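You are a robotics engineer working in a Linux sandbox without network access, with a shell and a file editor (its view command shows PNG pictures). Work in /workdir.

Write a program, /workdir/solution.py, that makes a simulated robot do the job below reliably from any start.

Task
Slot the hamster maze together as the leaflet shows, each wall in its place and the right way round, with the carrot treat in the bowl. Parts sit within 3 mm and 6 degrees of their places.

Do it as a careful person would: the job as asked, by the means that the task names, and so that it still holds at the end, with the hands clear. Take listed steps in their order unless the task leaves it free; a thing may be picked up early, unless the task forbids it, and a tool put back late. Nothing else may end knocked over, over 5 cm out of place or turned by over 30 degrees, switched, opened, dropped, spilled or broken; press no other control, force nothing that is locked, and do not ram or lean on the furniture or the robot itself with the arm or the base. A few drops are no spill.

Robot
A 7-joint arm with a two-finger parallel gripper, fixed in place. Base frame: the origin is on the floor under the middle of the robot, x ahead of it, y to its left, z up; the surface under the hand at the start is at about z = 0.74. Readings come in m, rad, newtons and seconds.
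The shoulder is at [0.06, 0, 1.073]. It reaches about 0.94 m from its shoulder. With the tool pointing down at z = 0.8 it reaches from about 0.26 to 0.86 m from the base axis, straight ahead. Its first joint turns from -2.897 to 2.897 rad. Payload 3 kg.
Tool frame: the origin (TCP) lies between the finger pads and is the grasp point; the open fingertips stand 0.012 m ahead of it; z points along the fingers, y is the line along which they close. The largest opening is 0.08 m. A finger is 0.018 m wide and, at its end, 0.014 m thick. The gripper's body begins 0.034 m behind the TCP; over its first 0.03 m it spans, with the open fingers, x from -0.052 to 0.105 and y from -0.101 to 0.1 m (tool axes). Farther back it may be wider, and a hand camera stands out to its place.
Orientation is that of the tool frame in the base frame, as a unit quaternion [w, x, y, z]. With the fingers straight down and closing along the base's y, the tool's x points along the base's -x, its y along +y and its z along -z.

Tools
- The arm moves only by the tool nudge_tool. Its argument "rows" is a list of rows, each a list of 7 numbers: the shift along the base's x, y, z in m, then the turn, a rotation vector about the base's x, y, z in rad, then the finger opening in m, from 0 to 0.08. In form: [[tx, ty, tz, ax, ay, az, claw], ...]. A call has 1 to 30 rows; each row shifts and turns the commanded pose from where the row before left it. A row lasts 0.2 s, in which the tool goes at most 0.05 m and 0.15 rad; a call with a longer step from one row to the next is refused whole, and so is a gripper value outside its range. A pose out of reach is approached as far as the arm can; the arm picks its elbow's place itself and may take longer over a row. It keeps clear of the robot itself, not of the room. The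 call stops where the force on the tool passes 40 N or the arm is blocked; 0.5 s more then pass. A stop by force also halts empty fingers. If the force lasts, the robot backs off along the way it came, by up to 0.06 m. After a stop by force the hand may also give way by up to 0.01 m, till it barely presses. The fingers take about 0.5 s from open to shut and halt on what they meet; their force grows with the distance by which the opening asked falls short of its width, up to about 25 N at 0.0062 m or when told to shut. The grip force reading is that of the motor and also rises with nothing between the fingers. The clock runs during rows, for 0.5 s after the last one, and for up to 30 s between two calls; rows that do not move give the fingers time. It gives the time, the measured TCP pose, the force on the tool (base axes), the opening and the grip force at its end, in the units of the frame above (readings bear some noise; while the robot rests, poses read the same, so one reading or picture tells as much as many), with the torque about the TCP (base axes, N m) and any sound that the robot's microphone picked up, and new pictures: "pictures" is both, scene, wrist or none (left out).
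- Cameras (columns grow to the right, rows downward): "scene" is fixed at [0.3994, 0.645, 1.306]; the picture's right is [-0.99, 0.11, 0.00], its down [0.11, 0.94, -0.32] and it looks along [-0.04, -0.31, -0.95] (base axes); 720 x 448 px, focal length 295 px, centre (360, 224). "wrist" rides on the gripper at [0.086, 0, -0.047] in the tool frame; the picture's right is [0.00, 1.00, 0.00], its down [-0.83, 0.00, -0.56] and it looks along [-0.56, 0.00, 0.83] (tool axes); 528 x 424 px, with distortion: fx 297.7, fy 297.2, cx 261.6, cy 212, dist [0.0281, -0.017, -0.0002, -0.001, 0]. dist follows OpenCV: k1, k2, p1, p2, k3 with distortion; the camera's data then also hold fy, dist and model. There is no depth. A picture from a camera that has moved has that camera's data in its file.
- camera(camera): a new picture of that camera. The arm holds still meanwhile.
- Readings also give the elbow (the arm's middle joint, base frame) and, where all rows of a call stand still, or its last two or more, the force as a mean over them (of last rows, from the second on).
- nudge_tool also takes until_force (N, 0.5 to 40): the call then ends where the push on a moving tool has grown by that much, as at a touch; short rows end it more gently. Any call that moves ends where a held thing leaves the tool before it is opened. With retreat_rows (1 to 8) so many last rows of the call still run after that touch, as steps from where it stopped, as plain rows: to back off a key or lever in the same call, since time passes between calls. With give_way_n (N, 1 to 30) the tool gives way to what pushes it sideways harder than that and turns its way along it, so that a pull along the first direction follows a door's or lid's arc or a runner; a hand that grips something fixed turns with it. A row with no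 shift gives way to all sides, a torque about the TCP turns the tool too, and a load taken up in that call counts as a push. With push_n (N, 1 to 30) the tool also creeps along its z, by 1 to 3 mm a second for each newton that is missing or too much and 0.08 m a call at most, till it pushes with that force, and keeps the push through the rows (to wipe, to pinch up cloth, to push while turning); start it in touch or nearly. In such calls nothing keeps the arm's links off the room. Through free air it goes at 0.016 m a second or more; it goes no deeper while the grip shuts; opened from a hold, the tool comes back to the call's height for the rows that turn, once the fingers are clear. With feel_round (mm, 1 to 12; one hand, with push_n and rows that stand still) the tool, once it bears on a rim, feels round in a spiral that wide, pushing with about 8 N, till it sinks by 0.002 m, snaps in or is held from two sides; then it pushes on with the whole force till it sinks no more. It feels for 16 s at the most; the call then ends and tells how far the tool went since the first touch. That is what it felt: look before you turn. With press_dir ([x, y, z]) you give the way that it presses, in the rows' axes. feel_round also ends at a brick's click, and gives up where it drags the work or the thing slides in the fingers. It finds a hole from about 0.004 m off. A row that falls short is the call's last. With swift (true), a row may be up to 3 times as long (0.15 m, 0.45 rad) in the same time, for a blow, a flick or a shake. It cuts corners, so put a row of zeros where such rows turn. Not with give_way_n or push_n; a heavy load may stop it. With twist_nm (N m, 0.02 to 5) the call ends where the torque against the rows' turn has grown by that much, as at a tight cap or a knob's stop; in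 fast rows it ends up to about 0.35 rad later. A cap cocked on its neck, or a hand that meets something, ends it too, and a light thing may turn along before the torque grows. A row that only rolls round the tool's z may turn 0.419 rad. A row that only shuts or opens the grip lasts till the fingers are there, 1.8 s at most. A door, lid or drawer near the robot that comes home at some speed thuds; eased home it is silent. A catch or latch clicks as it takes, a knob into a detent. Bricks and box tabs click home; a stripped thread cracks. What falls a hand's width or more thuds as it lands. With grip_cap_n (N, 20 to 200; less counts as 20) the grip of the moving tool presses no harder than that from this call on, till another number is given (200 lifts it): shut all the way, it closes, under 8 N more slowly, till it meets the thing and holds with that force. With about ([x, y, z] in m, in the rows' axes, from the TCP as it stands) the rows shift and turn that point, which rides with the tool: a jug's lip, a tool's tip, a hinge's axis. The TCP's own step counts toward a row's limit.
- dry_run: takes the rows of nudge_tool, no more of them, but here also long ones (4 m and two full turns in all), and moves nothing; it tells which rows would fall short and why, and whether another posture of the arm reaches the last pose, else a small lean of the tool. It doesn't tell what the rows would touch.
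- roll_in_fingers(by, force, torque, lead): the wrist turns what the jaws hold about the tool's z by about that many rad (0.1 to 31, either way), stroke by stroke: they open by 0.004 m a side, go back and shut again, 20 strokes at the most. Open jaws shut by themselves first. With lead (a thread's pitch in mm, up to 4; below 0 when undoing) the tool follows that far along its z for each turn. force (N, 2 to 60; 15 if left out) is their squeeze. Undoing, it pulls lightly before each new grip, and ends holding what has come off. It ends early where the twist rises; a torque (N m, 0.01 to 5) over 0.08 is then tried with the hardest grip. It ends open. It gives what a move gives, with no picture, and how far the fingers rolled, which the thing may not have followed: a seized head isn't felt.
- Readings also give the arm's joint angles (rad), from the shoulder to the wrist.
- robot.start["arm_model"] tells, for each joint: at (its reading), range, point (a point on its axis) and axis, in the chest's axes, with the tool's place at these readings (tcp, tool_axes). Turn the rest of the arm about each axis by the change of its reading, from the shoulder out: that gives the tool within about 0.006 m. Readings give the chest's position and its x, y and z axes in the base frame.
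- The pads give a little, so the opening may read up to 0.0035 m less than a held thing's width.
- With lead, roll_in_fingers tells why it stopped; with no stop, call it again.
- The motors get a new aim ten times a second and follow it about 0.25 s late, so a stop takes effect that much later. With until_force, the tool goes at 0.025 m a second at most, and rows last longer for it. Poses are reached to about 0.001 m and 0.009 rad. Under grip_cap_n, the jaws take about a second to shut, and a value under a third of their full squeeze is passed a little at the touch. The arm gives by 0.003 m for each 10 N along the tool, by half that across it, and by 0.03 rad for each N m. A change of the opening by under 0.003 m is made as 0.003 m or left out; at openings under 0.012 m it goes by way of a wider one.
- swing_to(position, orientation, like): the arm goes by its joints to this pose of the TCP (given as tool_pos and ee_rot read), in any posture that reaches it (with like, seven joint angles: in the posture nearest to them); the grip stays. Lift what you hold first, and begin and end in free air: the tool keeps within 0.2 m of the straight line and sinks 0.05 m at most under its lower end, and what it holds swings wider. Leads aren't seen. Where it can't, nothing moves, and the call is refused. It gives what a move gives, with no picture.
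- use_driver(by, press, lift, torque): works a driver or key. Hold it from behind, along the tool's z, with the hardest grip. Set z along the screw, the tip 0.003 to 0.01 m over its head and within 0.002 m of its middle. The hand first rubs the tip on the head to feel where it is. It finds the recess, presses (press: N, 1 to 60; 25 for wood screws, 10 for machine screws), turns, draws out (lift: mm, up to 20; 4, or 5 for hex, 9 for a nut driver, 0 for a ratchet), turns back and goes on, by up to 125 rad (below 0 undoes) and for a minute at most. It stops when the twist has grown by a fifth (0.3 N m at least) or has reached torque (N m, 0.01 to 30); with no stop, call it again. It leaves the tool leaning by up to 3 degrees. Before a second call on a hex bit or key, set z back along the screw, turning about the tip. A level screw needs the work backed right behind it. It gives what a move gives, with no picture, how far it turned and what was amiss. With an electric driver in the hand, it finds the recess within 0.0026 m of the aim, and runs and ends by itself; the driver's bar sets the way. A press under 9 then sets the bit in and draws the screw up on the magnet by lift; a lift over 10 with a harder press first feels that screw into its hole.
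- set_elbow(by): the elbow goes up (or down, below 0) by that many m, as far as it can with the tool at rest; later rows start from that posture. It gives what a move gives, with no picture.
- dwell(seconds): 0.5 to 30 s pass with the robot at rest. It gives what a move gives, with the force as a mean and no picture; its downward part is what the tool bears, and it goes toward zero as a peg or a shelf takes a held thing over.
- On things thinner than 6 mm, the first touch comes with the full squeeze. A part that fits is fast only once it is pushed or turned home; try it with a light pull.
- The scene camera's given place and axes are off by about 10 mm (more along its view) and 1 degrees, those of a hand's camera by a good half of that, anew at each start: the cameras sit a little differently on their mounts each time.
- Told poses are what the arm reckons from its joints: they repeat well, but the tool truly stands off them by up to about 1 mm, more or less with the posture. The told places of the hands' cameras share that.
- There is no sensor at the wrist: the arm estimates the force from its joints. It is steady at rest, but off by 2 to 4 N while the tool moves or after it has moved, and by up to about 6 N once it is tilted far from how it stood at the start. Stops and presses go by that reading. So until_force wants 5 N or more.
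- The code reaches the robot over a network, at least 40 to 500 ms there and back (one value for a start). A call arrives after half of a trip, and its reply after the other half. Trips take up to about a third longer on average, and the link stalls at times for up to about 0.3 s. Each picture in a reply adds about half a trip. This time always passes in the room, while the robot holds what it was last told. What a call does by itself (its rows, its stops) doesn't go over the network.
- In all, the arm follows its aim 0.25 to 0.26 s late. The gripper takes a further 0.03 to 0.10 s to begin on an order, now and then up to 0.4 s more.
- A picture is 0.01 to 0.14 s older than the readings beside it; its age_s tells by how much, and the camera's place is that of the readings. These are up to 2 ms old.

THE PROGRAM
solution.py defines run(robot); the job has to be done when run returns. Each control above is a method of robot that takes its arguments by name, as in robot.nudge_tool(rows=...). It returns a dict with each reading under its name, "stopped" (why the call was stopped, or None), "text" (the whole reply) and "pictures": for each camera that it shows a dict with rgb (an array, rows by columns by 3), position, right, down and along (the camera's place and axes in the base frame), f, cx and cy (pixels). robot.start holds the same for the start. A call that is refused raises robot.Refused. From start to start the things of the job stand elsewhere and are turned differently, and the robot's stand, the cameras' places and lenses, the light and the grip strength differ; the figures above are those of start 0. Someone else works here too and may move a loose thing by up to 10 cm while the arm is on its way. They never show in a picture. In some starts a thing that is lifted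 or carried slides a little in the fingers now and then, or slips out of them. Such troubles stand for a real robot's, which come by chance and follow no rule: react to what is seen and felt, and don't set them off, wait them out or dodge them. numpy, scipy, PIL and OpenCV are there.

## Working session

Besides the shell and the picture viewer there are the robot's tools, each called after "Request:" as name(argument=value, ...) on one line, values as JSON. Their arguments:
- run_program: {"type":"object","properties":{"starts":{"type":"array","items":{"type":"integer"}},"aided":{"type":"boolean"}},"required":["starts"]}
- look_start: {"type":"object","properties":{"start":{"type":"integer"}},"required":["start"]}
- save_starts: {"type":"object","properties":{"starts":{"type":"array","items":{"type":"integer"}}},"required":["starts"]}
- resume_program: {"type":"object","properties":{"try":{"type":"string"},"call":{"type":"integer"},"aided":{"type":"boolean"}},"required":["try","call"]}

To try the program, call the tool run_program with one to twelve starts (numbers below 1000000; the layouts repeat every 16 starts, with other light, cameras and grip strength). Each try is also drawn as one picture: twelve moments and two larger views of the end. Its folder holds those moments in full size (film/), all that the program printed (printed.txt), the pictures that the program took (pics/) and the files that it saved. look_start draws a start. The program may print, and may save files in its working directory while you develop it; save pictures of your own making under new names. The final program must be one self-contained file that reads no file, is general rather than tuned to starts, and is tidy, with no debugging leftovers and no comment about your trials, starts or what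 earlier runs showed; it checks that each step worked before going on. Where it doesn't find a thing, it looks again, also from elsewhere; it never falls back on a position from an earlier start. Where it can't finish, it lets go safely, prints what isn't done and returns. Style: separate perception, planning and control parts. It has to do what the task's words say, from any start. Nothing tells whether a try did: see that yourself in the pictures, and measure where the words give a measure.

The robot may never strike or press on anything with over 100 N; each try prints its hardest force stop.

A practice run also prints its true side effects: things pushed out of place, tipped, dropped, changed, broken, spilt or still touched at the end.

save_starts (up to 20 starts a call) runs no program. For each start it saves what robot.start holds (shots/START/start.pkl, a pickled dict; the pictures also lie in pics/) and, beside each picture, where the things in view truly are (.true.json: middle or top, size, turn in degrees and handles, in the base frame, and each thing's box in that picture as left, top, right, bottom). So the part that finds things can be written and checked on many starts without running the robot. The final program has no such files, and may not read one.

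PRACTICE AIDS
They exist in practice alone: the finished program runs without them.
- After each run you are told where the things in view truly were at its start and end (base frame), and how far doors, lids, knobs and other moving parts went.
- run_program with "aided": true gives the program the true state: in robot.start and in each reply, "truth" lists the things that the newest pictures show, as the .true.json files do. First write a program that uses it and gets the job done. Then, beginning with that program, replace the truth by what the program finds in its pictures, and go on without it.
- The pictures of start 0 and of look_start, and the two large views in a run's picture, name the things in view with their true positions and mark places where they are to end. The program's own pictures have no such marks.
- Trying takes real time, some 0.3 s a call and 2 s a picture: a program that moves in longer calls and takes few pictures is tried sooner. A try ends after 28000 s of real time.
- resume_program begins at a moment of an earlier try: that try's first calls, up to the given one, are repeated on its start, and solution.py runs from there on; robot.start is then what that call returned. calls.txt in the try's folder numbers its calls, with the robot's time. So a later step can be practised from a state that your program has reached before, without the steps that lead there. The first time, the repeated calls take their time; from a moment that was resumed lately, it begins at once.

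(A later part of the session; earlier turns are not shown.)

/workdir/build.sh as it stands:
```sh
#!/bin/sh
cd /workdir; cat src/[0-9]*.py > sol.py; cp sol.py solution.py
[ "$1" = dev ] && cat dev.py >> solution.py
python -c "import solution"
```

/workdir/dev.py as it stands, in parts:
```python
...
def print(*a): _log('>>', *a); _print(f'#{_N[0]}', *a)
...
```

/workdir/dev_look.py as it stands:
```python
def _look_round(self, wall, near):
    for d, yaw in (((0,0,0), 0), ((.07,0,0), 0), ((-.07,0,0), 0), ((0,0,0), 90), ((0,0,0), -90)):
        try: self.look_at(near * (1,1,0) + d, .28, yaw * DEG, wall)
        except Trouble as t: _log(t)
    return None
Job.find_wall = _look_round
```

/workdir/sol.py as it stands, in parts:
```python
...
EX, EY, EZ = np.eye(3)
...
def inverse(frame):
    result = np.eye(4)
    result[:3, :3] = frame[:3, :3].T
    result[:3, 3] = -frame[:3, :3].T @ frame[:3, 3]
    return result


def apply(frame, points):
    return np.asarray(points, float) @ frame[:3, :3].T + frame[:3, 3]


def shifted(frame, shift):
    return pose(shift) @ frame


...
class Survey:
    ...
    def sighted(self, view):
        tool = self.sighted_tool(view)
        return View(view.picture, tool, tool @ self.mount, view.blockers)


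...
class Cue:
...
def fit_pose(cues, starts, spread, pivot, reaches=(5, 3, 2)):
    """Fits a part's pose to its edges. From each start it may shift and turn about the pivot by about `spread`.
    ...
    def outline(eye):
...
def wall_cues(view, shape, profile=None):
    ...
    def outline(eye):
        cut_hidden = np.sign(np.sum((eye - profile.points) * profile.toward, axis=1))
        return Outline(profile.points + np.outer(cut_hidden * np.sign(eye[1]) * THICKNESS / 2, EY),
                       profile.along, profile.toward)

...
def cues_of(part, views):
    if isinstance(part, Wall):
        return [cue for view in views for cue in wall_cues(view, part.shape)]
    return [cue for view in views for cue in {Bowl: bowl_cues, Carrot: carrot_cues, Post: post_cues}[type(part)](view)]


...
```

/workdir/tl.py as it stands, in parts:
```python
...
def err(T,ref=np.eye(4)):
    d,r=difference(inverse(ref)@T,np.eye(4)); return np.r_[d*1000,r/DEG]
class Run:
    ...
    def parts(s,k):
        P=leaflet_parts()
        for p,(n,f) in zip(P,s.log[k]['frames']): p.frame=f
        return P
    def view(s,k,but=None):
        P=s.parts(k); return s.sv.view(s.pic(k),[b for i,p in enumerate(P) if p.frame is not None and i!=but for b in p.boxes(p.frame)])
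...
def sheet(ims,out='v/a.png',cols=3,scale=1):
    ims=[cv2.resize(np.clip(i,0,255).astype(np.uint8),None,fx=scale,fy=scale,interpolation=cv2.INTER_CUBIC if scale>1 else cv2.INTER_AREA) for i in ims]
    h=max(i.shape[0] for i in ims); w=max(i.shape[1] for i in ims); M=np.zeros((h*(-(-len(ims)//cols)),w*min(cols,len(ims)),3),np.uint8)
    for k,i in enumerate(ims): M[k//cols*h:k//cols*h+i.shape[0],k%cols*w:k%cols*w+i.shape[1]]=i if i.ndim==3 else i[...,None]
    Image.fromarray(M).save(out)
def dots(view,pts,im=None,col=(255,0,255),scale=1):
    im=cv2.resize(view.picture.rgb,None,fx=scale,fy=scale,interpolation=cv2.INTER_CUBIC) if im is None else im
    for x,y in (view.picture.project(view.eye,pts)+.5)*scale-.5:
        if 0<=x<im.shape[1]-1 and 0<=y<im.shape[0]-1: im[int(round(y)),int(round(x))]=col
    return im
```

```bash
cd /workdir && cat t_plan.py && timeout 500 python t_plan.py 0 1 2 4 5 13 2>&1 | tail -90
```

```text
from tl import *
for i in map(int,sys.argv[1:]):
    s=pickle.load(open(f'shots/{i}/start.pkl','rb')); B=trueboard(i); R=Reach(s); R.board=B
    T=[t for c in('scene','wrist') for j in (i,i+16) for f in glob.glob(f'shots/{j}/pics/000_{c}.true.json') for t in json.load(open(f))['things']]
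    parts=leaflet_parts(); by=-45 if LAY[i%16][2]==-45 else -90
    t=[t for t in T if 'bowl' in t['name']][0]; parts[0].frame=pose(apply(inverse(B),t['centre']),t['tilt']*DEG*EX)@pose((0,0,-.013))
    t=[t for t in T if 'carrot' in t['name']][0]; parts[1].frame=pose(apply(inverse(B),t['centre'])+EZ*.0005,(t['yaw']-by)*DEG*EZ)
    for p,f in zip(parts[2:],[RACKS[LONG][k] for k in(0,2,1,3)]+[RACKS[CROSS][k] for k in (0,3,1,4,2)]+POST_STANDS[::-1]): p.frame=f
    out=[]
    t0=time.time()
    for p in parts:
        ob=fixed_boxes()+[b for q in parts if q is not p for b in q.boxes(q.frame)]
        r=plan_carry(p,holds(p),homes(p),ob,R)
        if r is None: out.append(p.name[:5]+':NONE')
        else:
            k=p.frame@r[0]; g=r[1]@r[0]; yaw=lambda k:round(np.arctan2(-k[1,1],-k[0,1])/DEG)
            out.append(f'{p.name[:3]}:y{yaw(k)}>{yaw(g)} l{round(np.arcsin(-r[0][2,0])/DEG)}'+(f' o{round(r[0][0,3]*1000)}' if isinstance(p,Wall) else ''))
        p.frame=p.home
    print(i,' | '.join(out),round(time.time()-t0,1))
0 bow:y60>45 l0 | car:y4>0 l0 | blu:y90>90 l0 o40 | bro:y90>90 l0 o0 | gre:y90>90 l0 o0 | yel:y90>90 l0 o0 | whi:y0>0 l0 o0 | red:y0>0 l0 o0 | bro:y0>0 l0 o0 | bro:y0>0 l0 o0 | pin:y0>0 l0 o0 | red:y60>30 l0 | gre:y90>45 l0 2.8
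1 bow:y60>45 l0 | car:y-39>0 l0 | blu:y90>90 l0 o40 | bro:y90>90 l0 o0 | gre:y90>90 l0 o0 | yel:y90>90 l0 o60 | whi:y0>0 l0 o0 | red:y0>0 l0 o-10 | bro:y0>0 l0 o0 | bro:y0>0 l0 o-50 | pin:y0>0 l0 o0 | red:y60>30 l0 | gre:y60>45 l0 3.9
2 bow:y45>45 l-15 | car:y-6>0 l0 | blu:y90>90 l0 o40 | bro:y90>90 l0 o0 | gre:y90>90 l0 o0 | yel:y90>90 l0 o0 | whi:y0>0 l0 o0 | red:y0>0 l0 o0 | bro:y0>0 l0 o0 | bro:y0>0 l0 o0 | pin:y0>0 l0 o0 | red:y60>15 l0 | gre:y90>45 l0 3.5
4 bow:y-15>45 l0 | car:y84>90 l-23 | blu:y90>90 l0 o40 | bro:y90>90 l0 o0 | gre:y90>90 l0 o0 | yel:y90>90 l0 o0 | whi:y0>0 l0 o0 | red:y0>0 l10 o-50 | bro:y0>0 l0 o-10 | bro:y0>0 l20 o-60 | pin:y0>0 l0 o-50 | red:y60>15 l0 | gre:y60>30 l0 4.2
5 bow:y0>45 l-15 | car:y-40>0 l0 | blu:y90>90 l0 o40 | bro:y90>90 l0 o0 | gre:y90>90 l0 o0 | yel:y90>90 l0 o0 | whi:y0>0 l0 o0 | red:y0>0 l0 o-50 | bro:y0>0 l0 o0 | bro:y0>0 l10 o-50 | pin:y0>0 l0 o0 | red:y60>15 l0 | gre:y60>45 l0 2.3
13 bow:y15>45 l0 | car:y31>-90 l15 | blu:y90>90 l0 o40 | bro:y90>90 l0 o0 | gre:y90>90 l0 o0 | yel:y90>90 l0 o0 | whi:y0>0 l0 o0 | red:y0>0 l0 o0 | bro:y0>0 l0 o0 | bro:y0>0 l0 o0 | pin:y0>0 l0 o0 | red:y60>30 l0 | gre:y90>45 l0 1.5
```

```bash
cd /workdir && ./build.sh dev && cat dev_look.py >> solution.py && python -c "import solution"
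```

```text
(no output)
```

Request:
run_program(starts=[9,10,11,12,14,3,4,5], aided=true)

```text
start 9: the program ran to its end; ended at 586 s after 413 calls; force stops 0; side effects: none; picture: runs/011_start9/film.png
truly, at the start (base frame, m): green long wall middle [0.317, 0.566, 0.79], turned -45.0 degrees; yellow long wall middle [0.388, 0.637, 0.79], turned -45.0 degrees; blue long wall middle [0.282, 0.531, 0.79], turned -45.0 degrees; brown long wall middle [0.353, 0.602, 0.79], turned -45.0 degrees; brown cross wall middle [0.698, 0.193, 0.784], turned -45.0 degrees; red cross wall middle [0.762, 0.129, 0.784], turned -45.0 degrees; white cross wall middle [0.666, 0.225, 0.784], turned -45.0 degrees; pink cross wall middle [0.73, 0.161, 0.784], turned -45.0 degrees; brown cross wall middle [0.793, 0.098, 0.784], turned -45.0 degrees; green marker post middle [0.192, 0.522, 0.809], turned -45.0 degrees; red marker post middle [0.235, 0.479, 0.809], turned -45.0 degrees; treat bowl middle [0.286, 0.403, 0.762], turned -91.0 degrees; carrot treat middle [0.572, 0.018, 0.747], turned -101.0 degrees
truly, at the end (base frame, m): green long wall middle [0.468, 0.289, 0.794], turned -45.0 degrees; yellow long wall middle [0.51, 0.331, 0.794], turned -45.0 degrees; blue long wall middle [0.553, 0.374, 0.794], turned -45.0 degrees; brown long wall middle [0.595, 0.416, 0.794], turned -45.0 degrees; brown cross wall middle [0.616, 0.268, 0.8], turned -45.0 degrees; red cross wall middle [0.489, 0.395, 0.8], turned -45.0 degrees; white cross wall middle [0.532, 0.353, 0.8], turned -45.0 degrees; pink cross wall middle [0.574, 0.311, 0.8], turned -45.0 degrees; brown cross wall middle [0.447, 0.438, 0.8], turned -45.0 degrees; green marker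 post middle [0.358, 0.357, 0.813], turned -90.0 degrees; red marker post middle [0.51, 0.204, 0.813], turned -75.0 degrees; treat bowl middle [0.552, 0.246, 0.766], turned -91.0 degrees; carrot treat middle [0.552, 0.245, 0.765], turned -135.0 degrees; maze floor middle [0.524, 0.344, 0.757], turned -45.0 degrees; hamster maze work board middle [0.5, 0.349, 0.752], turned -45.0 degrees; leaflet middle [0.733, 0.601, 0.873], turned -33.0 degrees
#185 brown long wall: the brown long wall does not go into its place
#197 brown long wall: the brown long wall was not found
#413 Not done: the brown long wall is not in its place.
calls [25, 24, 20, 113, 20, 29, 21, 18, 41, 21, 21, 21, 22] pics 151 real 762

start 10: the program ran to its end; ended at 623 s after 334 calls; force stops 1, the hardest at 40 N; side effects: none; picture: runs/011_start10/film.png
truly, at the start (base frame, m): green long wall middle [0.353, 0.531, 0.79], turned -45.0 degrees; yellow long wall middle [0.424, 0.602, 0.79], turned -45.0 degrees; blue long wall middle [0.317, 0.496, 0.79], turned -45.0 degrees; brown long wall middle [0.388, 0.566, 0.79], turned -45.0 degrees; brown cross wall middle [0.733, 0.158, 0.784], turned -45.0 degrees; red cross wall middle [0.797, 0.094, 0.784], turned -45.0 degrees; white cross wall middle [0.701, 0.189, 0.784], turned -45.0 degrees; pink cross wall middle [0.765, 0.126, 0.784], turned -45.0 degrees; brown cross wall middle [0.829, 0.062, 0.784], turned -45.0 degrees; green marker post middle [0.228, 0.486, 0.809], turned -45.0 degrees; red marker post middle [0.27, 0.444, 0.809], turned -45.0 degrees; treat bowl middle [0.335, 0.339, 0.762], turned -148.0 degrees; carrot treat middle [0.53, 0.091, 0.756], turned -59.0 degrees; hamster maze work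 board middle [0.535, 0.313, 0.752], turned -45.0 degrees; maze floor middle [0.559, 0.309, 0.757], turned -45.0 degrees
truly, at the end (base frame, m): green long wall middle [0.504, 0.254, 0.794], turned -45.0 degrees; yellow long wall middle [0.547, 0.296, 0.794], turned -45.0 degrees; blue long wall middle [0.589, 0.339, 0.794], turned -45.0 degrees; brown long wall middle [0.632, 0.381, 0.794], turned -45.0 degrees; brown cross wall middle [0.653, 0.233, 0.8], turned -45.0 degrees; red cross wall middle [0.525, 0.36, 0.8], turned -45.0 degrees; white cross wall middle [0.568, 0.317, 0.8], turned -45.0 degrees; pink cross wall middle [0.61, 0.275, 0.8], turned -45.0 degrees; brown cross wall middle [0.483, 0.402, 0.8], turned -45.0 degrees; green marker post middle [0.393, 0.321, 0.813], turned -57.0 degrees; red marker post middle [0.546, 0.168, 0.813], turned -89.0 degrees; treat bowl middle [0.588, 0.21, 0.766], turned -164.0 degrees; carrot treat middle [0.588, 0.211, 0.765], turned -45.0 degrees; maze floor middle [0.559, 0.309, 0.757], turned -45.0 degrees; hamster maze work board middle [0.535, 0.313, 0.752], turned -45.0 degrees; leaflet middle [0.793, 0.509, 0.873], turned -35.0 degrees
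#23 bowl: the bowl is no longer where it was
calls [37, 25, 20, 20, 17, 17, 21, 21, 21, 21, 21, 27, 49] pics 116 real 678

start 11: the program ran to its end; ended at 719 s after 495 calls; force stops 0; side effects: none; picture: runs/011_start11/film.png
truly, at the start (base frame, m): green long wall middle [0.317, 0.566, 0.79], turned -45.0 degrees; yellow long wall middle [0.388, 0.637, 0.79], turned -45.0 degrees; blue long wall middle [0.282, 0.531, 0.79], turned -45.0 degrees; brown long wall middle [0.353, 0.602, 0.79], turned -45.0 degrees; brown cross wall middle [0.698, 0.193, 0.784], turned -45.0 degrees; red cross wall middle [0.762, 0.129, 0.784], turned -45.0 degrees; white cross wall middle [0.666, 0.225, 0.784], turned -45.0 degrees; pink cross wall middle [0.73, 0.161, 0.784], turned -45.0 degrees; brown cross wall middle [0.793, 0.098, 0.784], turned -45.0 degrees; green marker post middle [0.192, 0.522, 0.809], turned -45.0 degrees; red marker post middle [0.235, 0.479, 0.809], turned -45.0 degrees; treat bowl middle [0.256, 0.433, 0.762], turned -34.0 degrees; carrot treat middle [0.477, 0.153, 0.756], turned -30.0 degrees
truly, at the end (base frame, m): green long wall middle [0.469, 0.289, 0.794], turned -45.0 degrees; yellow long wall middle [0.511, 0.331, 0.794], turned -45.0 degrees; blue long wall middle [0.554, 0.373, 0.794], turned -45.0 degrees; brown long wall middle [0.597, 0.415, 0.794], turned -45.0 degrees; brown cross wall middle [0.617, 0.267, 0.8], turned -45.0 degrees; red cross wall middle [0.491, 0.394, 0.8], turned -45.0 degrees; white cross wall middle [0.533, 0.352, 0.8], turned -45.0 degrees; pink cross wall middle [0.575, 0.309, 0.8], turned -45.0 degrees; brown cross wall middle [0.462, 0.451, 0.835], turned -45.0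 degrees; green marker post middle [0.359, 0.357, 0.813], turned -89.0 degrees; red marker post middle [0.511, 0.203, 0.813], turned -75.0 degrees; treat bowl middle [0.553, 0.246, 0.766], turned -112.0 degrees; carrot treat middle [0.555, 0.246, 0.765], turned -45.0 degrees; maze floor middle [0.525, 0.344, 0.757], turned -45.0 degrees; hamster maze work board middle [0.5, 0.349, 0.752], turned -45.0 degrees; leaflet middle [0.767, 0.503, 0.873], turned -40.0 degrees
#186 brown long wall: the brown long wall does not go into its place
#199 brown long wall: the brown long wall was not found
#366 brown cross wall: the brown cross wall does not go into its place
#378 brown cross wall: the brown cross wall was not found
#495 Not done: the brown long wall is not in its place.
#495 Not done: the brown cross wall is not in its place.
calls [27, 23, 20, 113, 22, 22, 21, 21, 93, 30, 21, 21, 43] pics 186 real 976

start 12: the program ran to its end; ended at 606 s after 404 calls; force stops 0; side effects: none; picture: runs/011_start12/film.png
truly, at the start (base frame, m): green long wall middle [0.353, 0.602, 0.79], turned -45.0 degrees; yellow long wall middle [0.424, 0.672, 0.79], turned -45.0 degrees; blue long wall middle [0.317, 0.566, 0.79], turned -45.0 degrees; brown long wall middle [0.388, 0.637, 0.79], turned -45.0 degrees; brown cross wall middle [0.733, 0.228, 0.784], turned -45.0 degrees; red cross wall middle [0.797, 0.165, 0.784], turned -45.0 degrees; white cross wall middle [0.701, 0.26, 0.784], turned -45.0 degrees; pink cross wall middle [0.765, 0.197, 0.784], turned -45.0 degrees; brown cross wall middle [0.829, 0.133, 0.784], turned -45.0 degrees; green marker post middle [0.228, 0.557, 0.809], turned -45.0 degrees; red marker post middle [0.27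, 0.515, 0.809], turned -45.0 degrees; treat bowl middle [0.329, 0.421, 0.762], turned -71.0 degrees; carrot treat middle [0.537, 0.176, 0.756], turned 49.0 degrees; maze floor middle [0.559, 0.38, 0.757], turned -45.0 degrees
truly, at the end (base frame, m): green long wall middle [0.503, 0.324, 0.794], turned -45.0 degrees; yellow long wall middle [0.546, 0.367, 0.794], turned -45.0 degrees; blue long wall middle [0.588, 0.409, 0.794], turned -45.0 degrees; brown long wall middle [0.631, 0.451, 0.794], turned -45.0 degrees; brown cross wall middle [0.652, 0.303, 0.8], turned -45.0 degrees; red cross wall middle [0.525, 0.43, 0.8], turned -45.0 degrees; white cross wall middle [0.567, 0.388, 0.8], turned -45.0 degrees; pink cross wall middle [0.61, 0.346, 0.8], turned -45.0 degrees; brown cross wall middle [0.483, 0.473, 0.8], turned -45.0 degrees; green marker post middle [0.393, 0.392, 0.813], turned -60.0 degrees; red marker post middle [0.546, 0.24, 0.813], turned -74.0 degrees; treat bowl middle [0.588, 0.281, 0.766], turned -72.0 degrees; carrot treat middle [0.588, 0.282, 0.765], turned 45.0 degrees; maze floor middle [0.559, 0.38, 0.757], turned -45.0 degrees; hamster maze work board middle [0.535, 0.384, 0.752], turned -45.0 degrees; leaflet middle [0.772, 0.631, 0.873], turned -48.0 degrees
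#198 brown long wall: the brown long wall does not go into its place
#210 brown long wall: the brown long wall was not found
#404 Not done: the brown long wall is not in its place.
calls [31, 23, 29, 113, 20, 29, 21, 21, 18, 21, 18, 21, 23] pics 150 real 798

start 14: the program ran to its end; ended at 633 s after 439 calls; force stops 0; side effects: none; picture: runs/011_start14/film.png
truly, at the start (base frame, m): green long wall middle [0.388, 0.496, 0.79], turned -45.0 degrees; yellow long wall middle [0.459, 0.566, 0.79], turned -45.0 degrees; blue long wall middle [0.353, 0.46, 0.79], turned -45.0 degrees; brown long wall middle [0.424, 0.531, 0.79], turned -45.0 degrees; brown cross wall middle [0.769, 0.122, 0.784], turned -45.0 degrees; red cross wall middle [0.832, 0.059, 0.784], turned -45.0 degrees; white cross wall middle [0.737, 0.154, 0.784], turned -45.0 degrees; pink cross wall middle [0.8, 0.091, 0.784], turned -45.0 degrees; brown cross wall middle [0.864, 0.027, 0.784], turned -45.0 degrees; green marker post middle [0.263, 0.451, 0.809], turned -45.0 degrees; red marker post middle [0.305, 0.409, 0.809], turned -45.0 degrees; treat bowl middle [0.321, 0.338, 0.762], turned -21.0 degrees; carrot treat middle [0.518, 0.069, 0.747], turned 143.0 degrees; maze floor middle [0.595, 0.274, 0.757], turned -45.0 degrees; hamster maze work board middle [0.571, 0.278, 0.752], turned -45.0 degrees
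truly, at the end (base frame, m): green long wall middle [0.54, 0.217, 0.794], turned -45.0 degrees; yellow long wall middle [0.582, 0.26, 0.794], turned -45.0 degrees; blue long wall middle [0.625, 0.302, 0.794], turned -45.0 degrees; brown long wall middle [0.667, 0.344, 0.794], turned -45.0 degrees; brown cross wall middle [0.518, 0.366, 0.8], turned -45.0 degrees; red cross wall middle [0.561, 0.324, 0.8], turned -45.0 degrees; white cross wall middle [0.603, 0.281, 0.8], turned -45.0 degrees; pink cross wall middle [0.646, 0.238, 0.8], turned -45.0 degrees; brown cross wall middle [0.687, 0.196, 0.8], turned -45.0 degrees; green marker post middle [0.43, 0.286, 0.813], turned -60.0 degrees; red marker post middle [0.582, 0.132, 0.813], turned -88.0 degrees; treat bowl middle [0.625, 0.174, 0.766], turned -82.0 degrees; carrot treat middle [0.625, 0.172, 0.765], turned 135.0 degrees; maze floor middle [0.596, 0.273, 0.757], turned -45.0 degrees; hamster maze work board middle [0.571, 0.278, 0.752], turned -45.0 degrees; leaflet middle [0.837, 0.446, 0.873], turned -46.0 degrees
#22 bowl: the bowl is no longer where it was
#196 brown long wall: the brown long wall does not go into its place
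#208 brown long wall: the brown long wall was not found
#439 Not done: the brown long wall is not in its place.
calls [35, 25, 20, 114, 29, 37, 21, 21, 30, 21, 21, 27, 22] pics 162 real 878

start 3: the program ran to its end; ended at 1780 s after 1121 calls; force stops 0; side effects: maze marker0 on the floor; picture: runs/011_start3/film.png
truly, at the start (base frame, m): green long wall middle [0.388, 0.566, 0.79], turned -45.0 degrees; yellow long wall middle [0.459, 0.637, 0.79], turned -45.0 degrees; blue long wall middle [0.353, 0.531, 0.79], turned -45.0 degrees; brown long wall middle [0.424, 0.602, 0.79], turned -45.0 degrees; brown cross wall middle [0.769, 0.193, 0.784], turned -45.0 degrees; red cross wall middle [0.832, 0.129, 0.784], turned -45.0 degrees; white cross wall middle [0.737, 0.225, 0.784], turned -45.0 degrees; pink cross wall middle [0.8, 0.161, 0.784], turned -45.0 degrees; brown cross wall middle [0.864, 0.098, 0.784], turned -45.0 degrees; green marker post middle [0.263, 0.522, 0.809], turned -45.0 degrees; red marker post middle [0.305, 0.479, 0.809], turned -45.0 degrees; treat bowl middle [0.311, 0.359, 0.758], turned -20.0 degrees; carrot treat middle [0.624, 0.034, 0.747], turned -176.0 degrees
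truly, at the end (base frame, m): green long wall middle [0.489, 0.243, 0.76], turned -39.0 degrees; yellow long wall middle [0.589, 0.344, 0.767], turned -44.0 degrees; blue long wall middle [0.615, 0.378, 0.794], turned -44.0 degrees; brown long wall middle [0.652, 0.404, 0.767], turned -44.0 degrees; brown cross wall middle [0.679, 0.273, 0.824], turned -73.0 degrees; red cross wall middle [0.492, 0.349, 0.776], turned 160.0 degrees; white cross wall middle [0.524, 0.313, 0.774], turned 121.0 degrees; pink cross wall middle [0.635, 0.299, 0.845], turned -44.0 degrees; brown cross wall middle [0.515, 0.43, 0.832], turned -44.0 degrees; green marker post middle [0.187, 0.182, 0.006], turned 59.0 degrees; red marker post middle [0.401, 0.394, 0.765], turned -83.0 degrees; maze floor middle [0.587, 0.349, 0.757], turned -44.0 degrees; hamster maze work board middle [0.57, 0.349, 0.752], turned -45.0 degrees; leaflet middle [0.786, 0.563, 0.873], turned -45.0 degrees
#48 carrot: the carrot is no longer where it was
#61 carrot: the carrot is not in the fingers
#72 carrot: the carrot is not in the fingers
#83 carrot: the carrot is not in the fingers
#96 carrot: the carrot is not in the fingers
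#240 brown long wall: the brown long wall does not go into its place
#253 brown long wall: the brown long wall was not found
#335 green long wall: the green long wall does not go into its place
#347 green long wall: the green long wall was not found
#429 yellow long wall: the yellow long wall does not go into its place
#441 yellow long wall: the yellow long wall was not found
#523 white cross wall: the white cross wall does not go into its place
#535 white cross wall: the white cross wall was not found
#616 red cross wall: the red cross wall does not go into its place
#628 red cross wall: the red cross wall was not found
#710 brown cross wall: the brown cross wall does not go into its place
#723 brown cross wall: the brown cross wall was not found
#804 brown cross wall: the brown cross wall does not go into its place
#816 brown cross wall: the brown cross wall was not found
#898 pink cross wall: the pink cross wall does not go into its place
#910 pink cross wall: the pink cross wall was not found
#920 red post: it slipped out of the fingers
#928 red post: the red post can't be reached
#944 red post: the red post can't be reached
#962 red post: the red post can't be reached
#980 red post: the red post can't be reached
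#997 red post: the red post can't be reached
#1014 red post: the red post can't be reached
#1033 red post: the red post can't be reached
#1094 green post: the green post does not go into its place
#1118 green post: the green post was not found
#1121 Not done: the brown long wall is not in its place.
#1121 Not done: the green long wall is not in its place.
#1121 Not done: the yellow long wall is not in its place.
#1121 Not done: the white cross wall is not in its place.
#1121 Not done: the red cross wall is not in its place.
#1121 Not done: the brown cross wall is not in its place.
#1121 Not done: the brown cross wall is not in its place.
#1121 Not done: the pink cross wall is not in its place.
#1121 Not done: the red post is not in its place.
#1121 Not done: the green post is not in its place.
calls [25, 79, 20, 114, 94, 94, 94, 93, 95, 93, 94, 123, 86] pics 443 real 2812

start 4: the program ran to its end; ended at 738 s after 422 calls; force stops 0; side effects: none; picture: runs/011_start4/film.png
truly, at the start (base frame, m): green long wall middle [0.459, 0.496, 0.79], turned -45.0 degrees; yellow long wall middle [0.53, 0.566, 0.79], turned -45.0 degrees; blue long wall middle [0.424, 0.46, 0.79], turned -45.0 degrees; brown long wall middle [0.494, 0.531, 0.79], turned -45.0 degrees; brown cross wall middle [0.839, 0.122, 0.784], turned -45.0 degrees; red cross wall middle [0.903, 0.059, 0.784], turned -45.0 degrees; white cross wall middle [0.808, 0.154, 0.784], turned -45.0 degrees; pink cross wall middle [0.871, 0.091, 0.784], turned -45.0 degrees; brown cross wall middle [0.935, 0.027, 0.784], turned -45.0 degrees; green marker post middle [0.334, 0.451, 0.809], turned -45.0 degrees; red marker post middle [0.376, 0.409, 0.809], turned -45.0 degrees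; treat bowl middle [0.453, 0.305, 0.762], turned -140.0 degrees; carrot treat middle [0.733, 0.112, 0.756], turned -51.0 degrees; maze floor middle [0.665, 0.274, 0.757], turned -45.0 degrees; hamster maze work board middle [0.641, 0.278, 0.752], turned -45.0 degrees
truly, at the end (base frame, m): green long wall middle [0.61, 0.218, 0.794], turned -45.0 degrees; yellow long wall middle [0.652, 0.26, 0.794], turned -45.0 degrees; blue long wall middle [0.694, 0.303, 0.794], turned -45.0 degrees; brown long wall middle [0.737, 0.345, 0.794], turned -45.0 degrees; brown cross wall middle [0.588, 0.367, 0.8], turned -45.0 degrees; red cross wall middle [0.631, 0.324, 0.8], turned -45.0 degrees; white cross wall middle [0.674, 0.281, 0.8], turned -45.0 degrees; pink cross wall middle [0.754, 0.195, 0.837], turned 145.0 degrees; brown cross wall middle [0.758, 0.197, 0.8], turned -45.0 degrees; green marker post middle [0.499, 0.285, 0.813], turned -75.0 degrees; red marker post middle [0.652, 0.133, 0.813], turned -90.0 degrees; treat bowl middle [0.695, 0.175, 0.766], turned -79.0 degrees; carrot treat middle [0.733, 0.112, 0.756], turned -51.0 degrees; maze floor middle [0.666, 0.274, 0.757], turned -45.0 degrees; hamster maze work board middle [0.641, 0.278, 0.752], turned -45.0 degrees; leaflet middle [0.888, 0.497, 0.873], turned -40.0 degrees
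#47 carrot: the carrot is no longer where it was
#55 carrot: the carrot is no longer where it was
#63 carrot: the carrot is no longer where it was
#71 carrot: the carrot is no longer where it was
#79 carrot: the carrot is no longer where it was
#87 carrot: the carrot is no longer where it was
#96 carrot: the carrot is no longer where it was
#105 carrot: the carrot is no longer where it was
#345 brown cross wall: the brown cross wall does not go into its place
#357 brown cross wall: the brown cross wall was not found
#365 pink cross wall: it slipped out of the fingers
#377 pink cross wall: the pink cross wall was not found
#422 Not done: the carrot is not in its place.
#422 Not done: the brown cross wall is not in its place.
#422 Not done: the pink cross wall is not in its place.
calls [25, 66, 20, 20, 20, 37, 21, 21, 18, 95, 20, 21, 22] pics 154 real 901

start 5: the program ran to its end; ended at 631 s after 396 calls; force stops 0; side effects: none; picture: runs/011_start5/film.png
truly, at the start (base frame, m): green long wall middle [0.424, 0.531, 0.79], turned -45.0 degrees; yellow long wall middle [0.494, 0.602, 0.79], turned -45.0 degrees; blue long wall middle [0.388, 0.496, 0.79], turned -45.0 degrees; brown long wall middle [0.459, 0.566, 0.79], turned -45.0 degrees; brown cross wall middle [0.804, 0.158, 0.784], turned -45.0 degrees; red cross wall middle [0.868, 0.094, 0.784], turned -45.0 degrees; white cross wall middle [0.772, 0.189, 0.784], turned -45.0 degrees; pink cross wall middle [0.836, 0.126, 0.784], turned -45.0 degrees; brown cross wall middle [0.899, 0.062, 0.784], turned -45.0 degrees; green marker post middle [0.298, 0.486, 0.809], turned -45.0 degrees; red marker post middle [0.341, 0.444, 0.809], turned -45.0 degrees; treat bowl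 middle [0.326, 0.337, 0.757], turned 36.0 degrees
truly, at the end (base frame, m): green long wall middle [0.574, 0.253, 0.794], turned -45.0 degrees; yellow long wall middle [0.617, 0.296, 0.794], turned -45.0 degrees; blue long wall middle [0.659, 0.338, 0.794], turned -45.0 degrees; brown long wall middle [0.701, 0.38, 0.794], turned -45.0 degrees; brown cross wall middle [0.723, 0.232, 0.8], turned -45.0 degrees; red cross wall middle [0.596, 0.359, 0.8], turned -45.0 degrees; white cross wall middle [0.638, 0.316, 0.8], turned -45.0 degrees; pink cross wall middle [0.68, 0.275, 0.8], turned -45.0 degrees; brown cross wall middle [0.553, 0.401, 0.8], turned -45.0 degrees; green marker post middle [0.464, 0.32, 0.814], turned -58.0 degrees; red marker post middle [0.617, 0.168, 0.813], turned -89.0 degrees; treat bowl middle [0.659, 0.21, 0.766], turned 84.0 degrees; carrot treat middle [0.658, 0.211, 0.765], turned -135.0 degrees; maze floor middle [0.63, 0.309, 0.757], turned -45.0 degrees; hamster maze work board middle [0.606, 0.313, 0.752], turned -45.0 degrees; leaflet middle [0.867, 0.498, 0.873], turned -51.0 degrees
#185 brown long wall: the brown long wall does not go into its place
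#197 brown long wall: the brown long wall was not found
#396 Not done: the brown long wall is not in its place.
calls [25, 23, 20, 114, 20, 29, 21, 21, 21, 21, 21, 21, 22] pics 145 real 837
```

```bash
cd /workdir; grep -n "== " runs/011_start9/log.txt; awk '/== blue long/,/== green long/' runs/011_start9/log.txt | cut -c1-220 | head -120
```

```text
13:== bowl (call 17)
40:== carrot (call 42)
64:== blue long wall (call 66)
88:== brown long wall (call 86)
235:== green long wall (call 199)
259:== yellow long wall (call 219)
296:== white cross wall (call 248)
321:== red cross wall (call 269)
342:== brown cross wall (call 287)
390:== brown cross wall (call 328)
415:== pink cross wall (call 349)
440:== red post (call 370)
463:== green post (call 391)
== blue long wall (call 66)
 take c[-303.1  -39.    25. ] yaw 0.0 roll 0.0 pitch -0.0 hold [40.  0. 73.] lean -0 TRUE c[-302.1  -39.6   23.9] yaw 0 tilt 0 z[-16.  66.]
   #67 nudge t103 at[-262.3  -39.3   90.5] off[ 0.9 -0.3 -1.5] [ 0.1 -0.2 -0.5] F[-1.2  1.6 -1.4] gap 23.0 q3 0.12 
   #68 nudge t106 at[-261.8  -39.    55.7] off[ 1.3  0.  -1.3] [ 0.1 -0.2 -0.5] F[-0.1  2.4  0.6] gap 23.0 q3 0.11 
   #69 nudge t106 at[-261.8  -39.1   55.7] off[ 1.3 -0.1 -1.3] [ 0.1 -0.2  0. ] F[-0.6  2.8  1.3] gap 3.9 q3 0.11 
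   #71 nudge t108 at[-262.1  -39.4   70.6] off[ 1.  -0.4 -1.4] [ 0.1 -0.2  0. ] F[-1.3 -0.2 -0.8] gap 3.9 q3 0.12 
   #72 nudge t112 at[41.7 41.2 94.8] off[ 0.7  0.2 -1.2] [ 0.  -0.  -0.3] F[-1.1  1.5  0.5] gap 3.9 q3 -0.06 
  pic26 measure 0.98 slid [0.2 0.  0.1] [0.  0.1 0. ]
  sight c[ 0.3 41.6 63.7] yaw -0.3 roll 0.0 pitch -0.1 TRUE c[ 1.8 41.3 63.4] yaw 0 tilt 0 z[ 22. 105.]
   #74 nudge t114 at[41.2 40.8 75.7] off[ 0.5  0.1 -1.6] [ 0.  -0.1 -0.2] F[-1.9  0.8  0.7] gap 3.9 q3 -0.05 
  pic27 measure 0.99 slid [0.2 0.  0.1] [0.  0.1 0. ]
  sight c[-0.6 40.9 44.7] yaw 0.2 roll 0.0 pitch -0.1 TRUE c[ 1.2 40.6 44.4] yaw 0 tilt 0 z[ 3. 86.]
   #76 nudge t116 at[41.9 41.1 75.9] off[ 0.5  0.4 -1.6] [ 0.1 -0.2 -0. ] F[-2.7  0.6  0.4] gap 3.9 q3 -0.05 
  pic28 measure 0.99 slid [0.8 0.  0.4] [0.  0.4 0. ]
  sight c[ 1.  41.2 44.3] yaw 0.2 roll 0.0 pitch -0.4 TRUE c[ 1.9 41.3 44.4] yaw 0 tilt 0 z[ 3. 86.]
   #78 nudge t117 at[41.2 40.8 76. ] off[ 0.6  0.5 -1.9] [-0.  -0.2 -0.3] F[-2.   0.3  0.9] gap 3.9 q3 -0.05 
   #79 nudge t120 at[41.4 41.  61. ] off[0.7 0.6 4.9] [ 0.1 -0.2 -0.1] F[-2.8  2.1  3.5] gap 3.9 q3 -0.04 row 10: the force on the tool changed by as much a
  pic29 measure 0.99 slid [0.2 0.  0.1] [0.  0.1 0. ]
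  sight c[-0.4 41.2 30. ] yaw -0.0 roll -0.1 pitch 0.3 TRUE c[ 1.2 40.6 29.4] yaw 0 tilt 0 z[-12.  72.]
   #81 nudge t121 at[41.4 41.  61. ] off[0. 0. 0.] [0. 0. 0.] F[-2.8  1.6  3.3] gap 12.1 q3 -0.04 
   #82 nudge t122 at[41.3 40.4 90.9] off[-0.  -0.6 -0.1] [ 0. -0.  0.] F[-1.   0.3 -0.5] gap 12.1 q3 -0.04 
   #83 nudge t124 at[ 13.3 110.7 177.3] off[-0.  -0.3  0.3] [-0.   0.3 -0. ] F[-0.3  0.7 -0.3] gap 12.1 q3 -0.02 
   #85 nudge t127 at[ 13.1 -29.7 176.7] off[ 0.1 -0.6 -0.3] [-0.   0.3 -0. ] F[-2.1  0.8 -0. ] gap 12.1 q3 -0.02 
 confirm pic31 blue long wall 0.60 c[-0.4 40.4 28.5] yaw 0.0 roll -0.1 pitch -0.1 TRUE c[ 1.2 40.6 28.4] yaw 0 tilt 0 z[-12.  70.]
== brown long wall (call 86)
 take c[-303.1   61.    25. ] yaw 0.0 roll 0.0 pitch -0.0 hold [ 0.  0. 73.] lean -0 TRUE c[-302.2   60.9   23.9] yaw 0 tilt 0 z[-16.  66.]
   #87 nudge t131 at[-302.9   60.7   91.7] off[ 0.2 -0.3 -0.3] [-0.   0.3 -0.1] F[-3.3  2.8  0.1] gap 24.2 q3 0.08 
   #88 nudge t133 at[-302.7   60.6   56.9] off[ 0.3 -0.4 -0.1] [-0.   0.3 -0.1] F[-1.6  0.5  2. ] gap 24.2 q3 0.08 
   #89 nudge t134 at[-302.8   60.6   56.9] off[ 0.3 -0.4 -0.1] [-0.   0.3  0. ] F[-1.5  0.2  2.7] gap 3.9 q3 0.08 
   #91 nudge t135 at[-302.8   60.6   72.2] off[ 0.3 -0.4  0.2] [-0.   0.3 -0.1] F[-0.6  1.  -0.2] gap 3.9 q3 0.08 
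   #92 nudge t140 at[  0.2 100.9  96.5] off[ 0.1 -0.1 -0.6] [-0.2  0.3  0. ] F[-2.5  0.5  0.9] gap 3.9 q3 -0.01 
  pic33 measure 0.98 slid [0. 0. 0.] [0. 0. 0.]
  sight c[ -0.2 101.3  64.3] yaw -0.0 roll -0.2 pitch 0.4 TRUE c[  1.8 100.7  63.4] yaw 0 tilt 1 z[ 22. 106.]
   #94 nudge t141 at[  0.3 100.   77.2] off[ 0.1 -0.6 -0.5] [-0.4  0.4 -0.1] F[-1.5  2.6  1.8] gap 3.9 q3 -0.01 
  pic34 measure 0.98 slid [0. 0. 0.] [0. 0. 0.]
  sight c[ -0.6 100.6  45.2] yaw -0.0 roll -0.1 pitch 0.0 TRUE c[  1.1 100.   44.4] yaw 0 tilt 0 z[ 4. 86.]
   #96 nudge t143 at[  1.3 100.4  77.2] off[ 0.6 -0.6 -0.3] [-0.4  0.4 -0.2] F[-1.8  2.3  1.5] gap 3.9 q3 -0.01 
  pic35 measure 0.99 slid [0. 0. 0.] [0. 0. 0.]
  sight c[  0.3 100.9  45.2] yaw -0.0 roll -0.1 pitch 0.0 TRUE c[  1.8 100.7  44.4] yaw 0 tilt 0 z[ 4. 86.]
   #98 nudge t146 at[  0.8 100.8  61.5] off[ 0.1 -0.1  4.4] [-0.3  0.3 -0.1] F[-1.5  2.   1.5] gap 3.9 q3 -0.00 row 12: the force on the tool changed by as much a
  pic36 measure 0.98 slid [0. 0. 0.] [0. 0. 0.]
  sight c[  0.3 101.3  29.3] yaw 0.0 roll -0.1 pitch -0.0 TRUE c[  1.8 100.7  28.4] yaw 0 tilt 0 z[-12.  70.]
   #100 nudge t147 at[  0.8 100.8  61.5] off[0. 0. 0.] [0. 0. 0.] F[-1.6  1.8  1.3] gap 12.1 q3 -0.00 
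   #101 nudge t149 at[  1.1 100.3  91.2] off[ 0.3 -0.5 -0.3] [-0.1  0.1  0. ] F[-0.7  0.4 -1.5] gap 12.1 q3 0.00 
   #102 nudge t151 at[ 13.6 170.3 176.3] off[ 0.5 -0.7 -0.7] [ 0.1 -0.2 -0. ] F[0.6 1.8 0.7] gap 12.1 q3 0.01 
   #104 nudge t154 at[ 13.   30.7 176.5] off[-0.2 -0.3 -0.5] [ 0.1 -0.2 -0. ] F[-2.1  1.8 -0. ] gap 12.1 q3 0.02 
 confirm pic38 brown long wall 0.57 c[  0.6 100.8  35.8] yaw -0.3 roll -1.2 pitch -0.7 TRUE c[  1.8 100.7  28.4] yaw 0 tilt 0 z[-12.  70.]
 take c[  0.6 100.8  35.8] yaw -0.3 roll -1.2 pitch -0.7 hold [ 0.  0. 73.] lean -0 TRUE c[  1.8 100.7  28.4] yaw 0 tilt 0 z[-12.  70.]
   #106 nudge t156 at[  0.3 101.1 102.1] off[ 0.1 -0.4 -0.7] [ 0.  -0.1 -0.1] F[-1.8  1.8  2.9] gap 24.2 q3 -0.00 
   #107 nudge t159 at[  0.6 100.9  67.9] off[ 0.3 -0.6  0.1] [ 0.  -0.1 -0.1] F[-2.   1.7 -0.4] gap 24.2 q3 0.00 
   #108 nudge t160 at[  0.5 101.1  68. ] off[ 0.3 -0.4  0.2] [ 0.1 -0.   0.1] F[-2.1  2.4 -0.4] gap 3.5 q3 0.00 
   #110 nudge t161 at[  0.5 101.2  82. ] off[ 0.3 -0.3 -0.8] [ 0.  -0.1 -0.1] F[-2.7  0.4 -0. ] gap 3.5 q3 0.01 
   #111 nudge t163 at[ -0.5 100.6  96.5] off[-0.3 -0.4 -0.7] [ 0.3 -0.2  0. ] F[-1.4  1.1  0.1] gap 3.5 q3 0.00 
  pic40 measure 0.96 slid [-0.4  0.   0. ] [ 0.  -0.2  0. ]
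  sight c[ -1.  101.1  64.2] yaw 0.0 roll 0.3 pitch 0.1 TRUE c[  0.4 100.7  57.4] yaw 0 tilt 1 z[ 15. 100.]
   #113 nudge t165 at[  1.  100.8  77.6] off[ 0.2 -0.3 -0.4] [ 0.1 -0.2  0. ] F[-1.8  1.   0.6] gap 3.5 q3 0.00 
  pic41 measure 0.93 slid [-0.5  0.  -0.1] [ 0.  -0.3  0. ]
  sight c[  0.4 101.1  45.6] yaw 0.0 roll -0.2 pitch 0.1 TRUE c[  1.8 100.7  38.4] yaw 0 tilt 0 z[-3. 81.]
   #115 nudge t166 at[  1.1 100.6  76.9] off[ 0.8 -0.2 -0.6] [0.3 0.  0.1] F[-2.8  0.6  1.2] gap 3.5 q3 0.01 
  pic42 measure 0.94 slid [-0.4  0.   0. ] [ 0.  -0.2  0. ]
  sight c[  0.6 101.2  44.6] yaw 0.0 roll 0.2 pitch 0.1 TRUE c[  1.8 100.7  37.4] yaw 0 tilt 1 z[-4. 81.]
   #117 nudge t168 at[ -0.2 100.8  77. ] off[ 0.2  0.2 -0.9] [0.  0.1 0.1] F[-2.1  2.2  1.3] gap 3.5 q3 0.01 
   #118 nudge t170 at[ -0.6 100.7  68. ] off[-0.2  0.  10.8] [ 0.1 -0.4  0.1] F[-2.   1.6  1.4] gap 3.5 q3 0.00 row 9: the force on the tool changed by as much as
  pic43 measure 0.93 slid [-0.5  0.  -0.1] [ 0.  -0.3  0. ]
  sight c[ -0.7 101.1  35.8] yaw 0.0 roll -0.1 pitch -0.4 TRUE c[  0.4 100.7  28.4] yaw 0 tilt 0 z[-12.  70.]
   #120 nudge t173 at[ -0.1 100.9  67.9] off[ 0.5  0.2 -0.1] [ 0.1  0.1 -0.1] F[-1.9  1.3  5.5] gap 3.5 q3 0.01 
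  pic44 measure 0.96 slid [0.3 0.  0.1] [0.  0.2 0. ]
  sight c[  0.1 101.3  35.6] yaw -0.1 roll -0.2 pitch -0.7 TRUE c[  0.4 100.7  28.4] yaw 0 tilt 0 z[-12.  70.]
   #122 nudge t175 at[ -0.1 100.4  77.1] off[ 0.1 -0.5 -2.1] [-0.   0.4 -0. ] F[-0.8  1.9  0.1] gap 3.5 q3 0.01 
  pic45 measure 0.98 slid [0.3 0.  0.1] [0.  0.2 0. ]
  sight c[ -0.  100.8  44.7] yaw -0.1 roll -0.2 pitch -0.4 TRUE c[  0.4 100.7  37.4] yaw 0 tilt 0 z[-3. 80.]
   #124 nudge t176 at[ -0.1 100.4  77.1] off[-0.2 -0.6 -2.4] [-0.2 -0.  -0.2] F[-0.9  2.   0.1] gap 3.5 q3 0.01 
  pic46 measure 0.98 slid [0.3 0.  0.1] [0.  0.2 0. ]
  sight c[ -0.  100.8  44.7] yaw -0.1 roll -0.1 pitch -0.4 TRUE c[  0.4 100.7  37.4] yaw 0 tilt 0 z[-4. 80.]
   #126 nudge t177 at[  0.1 100.4  78. ] off[-0.3 -0.7 -1.8] [ 0.   0.3 -0.2] F[-2.1  2.1 -0.3] gap 3.5 q3 0.02 
   #127 nudge t179 at[  0.9 100.4  75.1] off[ 0.5 -0.7 17.8] [ 0.   0.6 -0.1] F[-1.3 -0.2 -0.8] gap 3.5 q3 0.02 row 5: the force on the tool changed by as much as
  pic47 measure 0.95 slid [-0.5  0.  -0.1] [ 0.  -0.3  0. ]
  sight c[ -0.1 101.1  42.9] yaw -0.0 roll 0.2 pitch 1.1 TRUE c[  0.4 100.7  35.4] yaw 0 tilt 1 z[-8. 81.]
   #129 nudge t182 at[  1.8 101.1  70.1] off[-3.1  0.7 -5. ] [ 0.1 -0.6  0.1] F[-8.2  1.   5.6] gap 3.5 q3 0.02 
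  pic48 measure 0.86 slid [-0.7  0.  -0.1] [ 0.  -0.4  0. ]
  sight c[  1.  101.6  38. ] yaw 0.2 roll 0.3 pitch 0.7 TRUE c[  1.8 100.7  30.4] yaw 0 tilt 1 z[-12.  75.]
   #131 nudge t184 at[  3.5 100.8  77.3] off[ 1.8 -0.4 -2. ] [-0.1  0.6  0. ] F[-3.6  2.5  2.1] gap 3.5 q3 0.03 
  pic49 measure 0.84 slid [-1.7  0.  -0.2] [ 0.  -1.1  0. ]
  sight c[  1.8 101.4  45.3] yaw 0.2 roll 0.2 pitch 1.9 TRUE c[  3.2 100.7  38.4] yaw 0 tilt 2 z[-7. 85.]
   #133 nudge t187 at[  2.1 100.9  77.8] off[ 2.5 -0.6 -1.2] [-0.   0.4  0. ] F[-1.8  2.2 -0. ] gap 3.5 q3 0.01 
  pic50 measure 0.92 slid [-2.1  0.  -0.3] [ 0.  -1.5  0. ]
  sight c[  1.1 101.4  45.7] yaw 0.0 roll 0.1 pitch 0.3 TRUE c[  2.5 101.4  38.4] yaw 0 tilt 1 z[-4. 82.]
   #135 nudge t189 at[  1.3 101.4  77. ] off[ 2.3 -0.5 -1.3] [-0.3  0.2  0.1] F[-3.8  0.7 -0.2] gap 3.5 q3 0.00 
   #136 nudge t191 at[  0.8 101.7  67.9] off[ 1.8 -0.2 11. ] [-0.2 -0.2  0.1] F[-4.   0.7  1.2] gap 3.5 q3 0.00 row 8: the force on the tool changed by as much as
  pic51 measure 0.91 slid [-2.3  0.  -0.3] [ 0.  -1.6  0. ]
  sight c[  0.7 102.   35.9] yaw 0.0 roll -0.2 pitch -0.4 TRUE c[  1.8 100.7  28.4] yaw 0 tilt 1 z[-12.  70.]
   #138 nudge t195 at[  0.9 101.9  67.8] off[ 0.1  0.2 -0.1] [ 0.2  0.1 -0. ] F[-4.5 -1.   3.9] gap 3.5 q3 0.00 
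  pic52 measure 0.94 slid [-2.   0.  -0.3] [ 0.  -1.4  0. ]
  sight c[  1.1 102.1  36.1] yaw -0.0 roll -0.0 pitch -0.6 TRUE c[  2.5 101.4  28.4] yaw 0 tilt 1 z[-12.  70.]
   #140 nudge t197 at[  1.8 101.7  76.7] off[ 0.9 -0.2 -2.2] [0.1 0.  0. ] F[-2.5  0.9  0.8] gap 3.5 q3 0.01 
  pic53 measure 0.95 slid [-2.5  0.  -0.4] [ 0.  -1.8  0. ]
  sight c[  1.  101.9  44.9] yaw -0.1 roll 0.1 pitch -0.1 TRUE c[  2.5 101.4  37.4] yaw 0 tilt 1 z[-4. 80.]
   #142 nudge t198 at[  1.4 100.5  76.8] off[ 0.8  0.2 -2.2] [-0.   0.1 -0.1] F[-1.5  2.5  1.1] gap 3.5 q3 0.01 
  pic54 measure 0.93 slid [-2.7  0.  -0.4] [ 0.  -1.9  0. ]
  sight c[  0.5 100.7  45.1] yaw -0.1 roll -0.1 pitch 0.3 TRUE c[  1.8 100.7  37.4] yaw 0 tilt 1 z[-5. 81.]
   #144 nudge t200 at[  1.5 100.   76.3] off[ 1.   0.2 -2.6] [ 0.   0.1 -0.2] F[-0.6  0.4  1.7] gap 3.5 q3 0.00 
   #145 nudge t202 at[  1.  100.1  68. ] off[ 0.4  0.2 11.2] [ 0.3 -0.2 -0.2] F[-0.6 -0.6  1.7] gap 3.5 q3 0.00 row 9: the force on the tool changed by as much as
  pic55 measure 0.92 slid [-2.2  0.  -0.3] [ 0.  -1.6  0. ]
  sight c[  1.1 100.7  36.1] yaw -0.0 roll 0.3 pitch -0.7 TRUE c[  1.8 100.7  28.4] yaw 0 tilt 0 z[-12.  70.]
   #147 nudge t206 at[  0.  100.2  67.8] off[ 3.   0.1 -0.2] [-0.   0.1 -0.1] F[ 2.3 -0.8  4.9] gap 3.5 q3 0.01 
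  pic56 measure 0.96 slid [-2.1  0.  -0.3] [ 0.  -1.5  0. ]
  sight c[  0.1 100.6  36. ] yaw -0.1 roll 0.2 pitch -0.7 TRUE c[  1.1 100.   28.4] yaw 0 tilt 0 z[-12.  70.]
   #149 nudge t208 at[-2.1 99.6 76.5] off[-2.1 -0.6 -2.3] [-0.2 -0.4  0.1] F[ 0.5  1.1 -0.1] gap 3.5 q3 0.01 
  pic57 measure 0.97 slid [-1.1  0.  -0.1] [ 0.  -0.8  0. ]
  sight c[ -1.8 100.4  44.4] yaw -0.0 roll 0.1 pitch -1.8 TRUE c[ -0.3 100.   37.4] yaw 0 tilt 1 z[-6. 81.]
   #151 nudge t209 at[  1.1 100.5  77.8] off[-2.8 -0.3 -1.5] [-0.3  0.2  0.2] F[-2.5 -1.  -2. ] gap 3.5 q3 0.03 
  pic58 measure 0.93 slid [-0.7  0.   0. ] [ 0.  -0.5  0. ]
  sight c[  0.4 101.3  45.4] yaw 0.1 roll -0.1 pitch 0.2 TRUE c[  1.8 100.7  38.4] yaw 0 tilt 1 z[-4. 82.]
   #153 nudge t210 at[  1.3 100.1  77.3] off[-3.  -0.3 -1.6] [-0.4  0.4  0.3] F[-5.1 -0.  -0.5] gap 3.5 q3 0.03 
   #154 nudge t212 at[ 1.  99.9 69.6] off[-3.4 -0.5 12.4] [-0.4  0.2  0.3] F[-4.6  1.3  1.3] gap 3.5 q3 0.03 row 6: the force on the tool changed by as much as
  pic59 measure 0.93 slid [-0.9  0.  -0.1] [ 0.  -0.6  0. ]
  sight c[  0.8 101.   37.3] yaw 0.1 roll -0.1 pitch 0.2 TRUE c[  1.1 100.   30.4] yaw 0 tilt 1 z[-12.  73.]
   #156 nudge t215 at[  0.4 100.5  68.6] off[-0.6  0.6 -1. ] [ 0.1 -0.3 -0.3] F[-7.2  1.   2.9] gap 3.5 q3 0.03 
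  pic60 measure 0.97 slid [-0.6  0.   0. ] [ 0.  -0.4  0. ]
  sight c[  0.7 101.2  36.6] yaw -0.1 roll -0.0 pitch -0.3 TRUE c[  1.1 100.   29.4] yaw 0 tilt 0 z[-12.  72.]
```

```bash
cd /workdir && cat > t_conf.py <<'EOF'
from tl import *
R=Run('011_start9')
P=R.parts(38); w=P[3]
views=[R.sv.sighted(R.view(k,3)) for k in (37,38)]
ims=[]
for v in views:
    fr=w.home
    im=None
    c=wall_cues(v,w.shape)[0]
    im=dots(v,apply(fr,c.outline(apply(inverse(fr),v.eye[:3,3])).points),scale=2)
    ims.append(im)
sheet(ims,cols=2)
for rise in (0,.006,.012):
    f,s=fit_pose(cues_of(w,views),[shifted(w.home,rise*EZ)],(0.004, 0.001, 0.004, 0.03, 0.03, 0.005),np.zeros(3)); print(rise,s,err(f,w.home))
EOF
python t_conf.py
```

```text
0 0.5493959181047665 [-0.07  0.76 -1.66  1.07  0.31  0.38]
0.006 0.5717487505501097 [ 1.07 -1.06  6.82 -1.24 -0.67 -0.32]
0.012 0.4914179519378246 [ 1.33  0.09  9.62  0.56 -1.01 -0.51]
```

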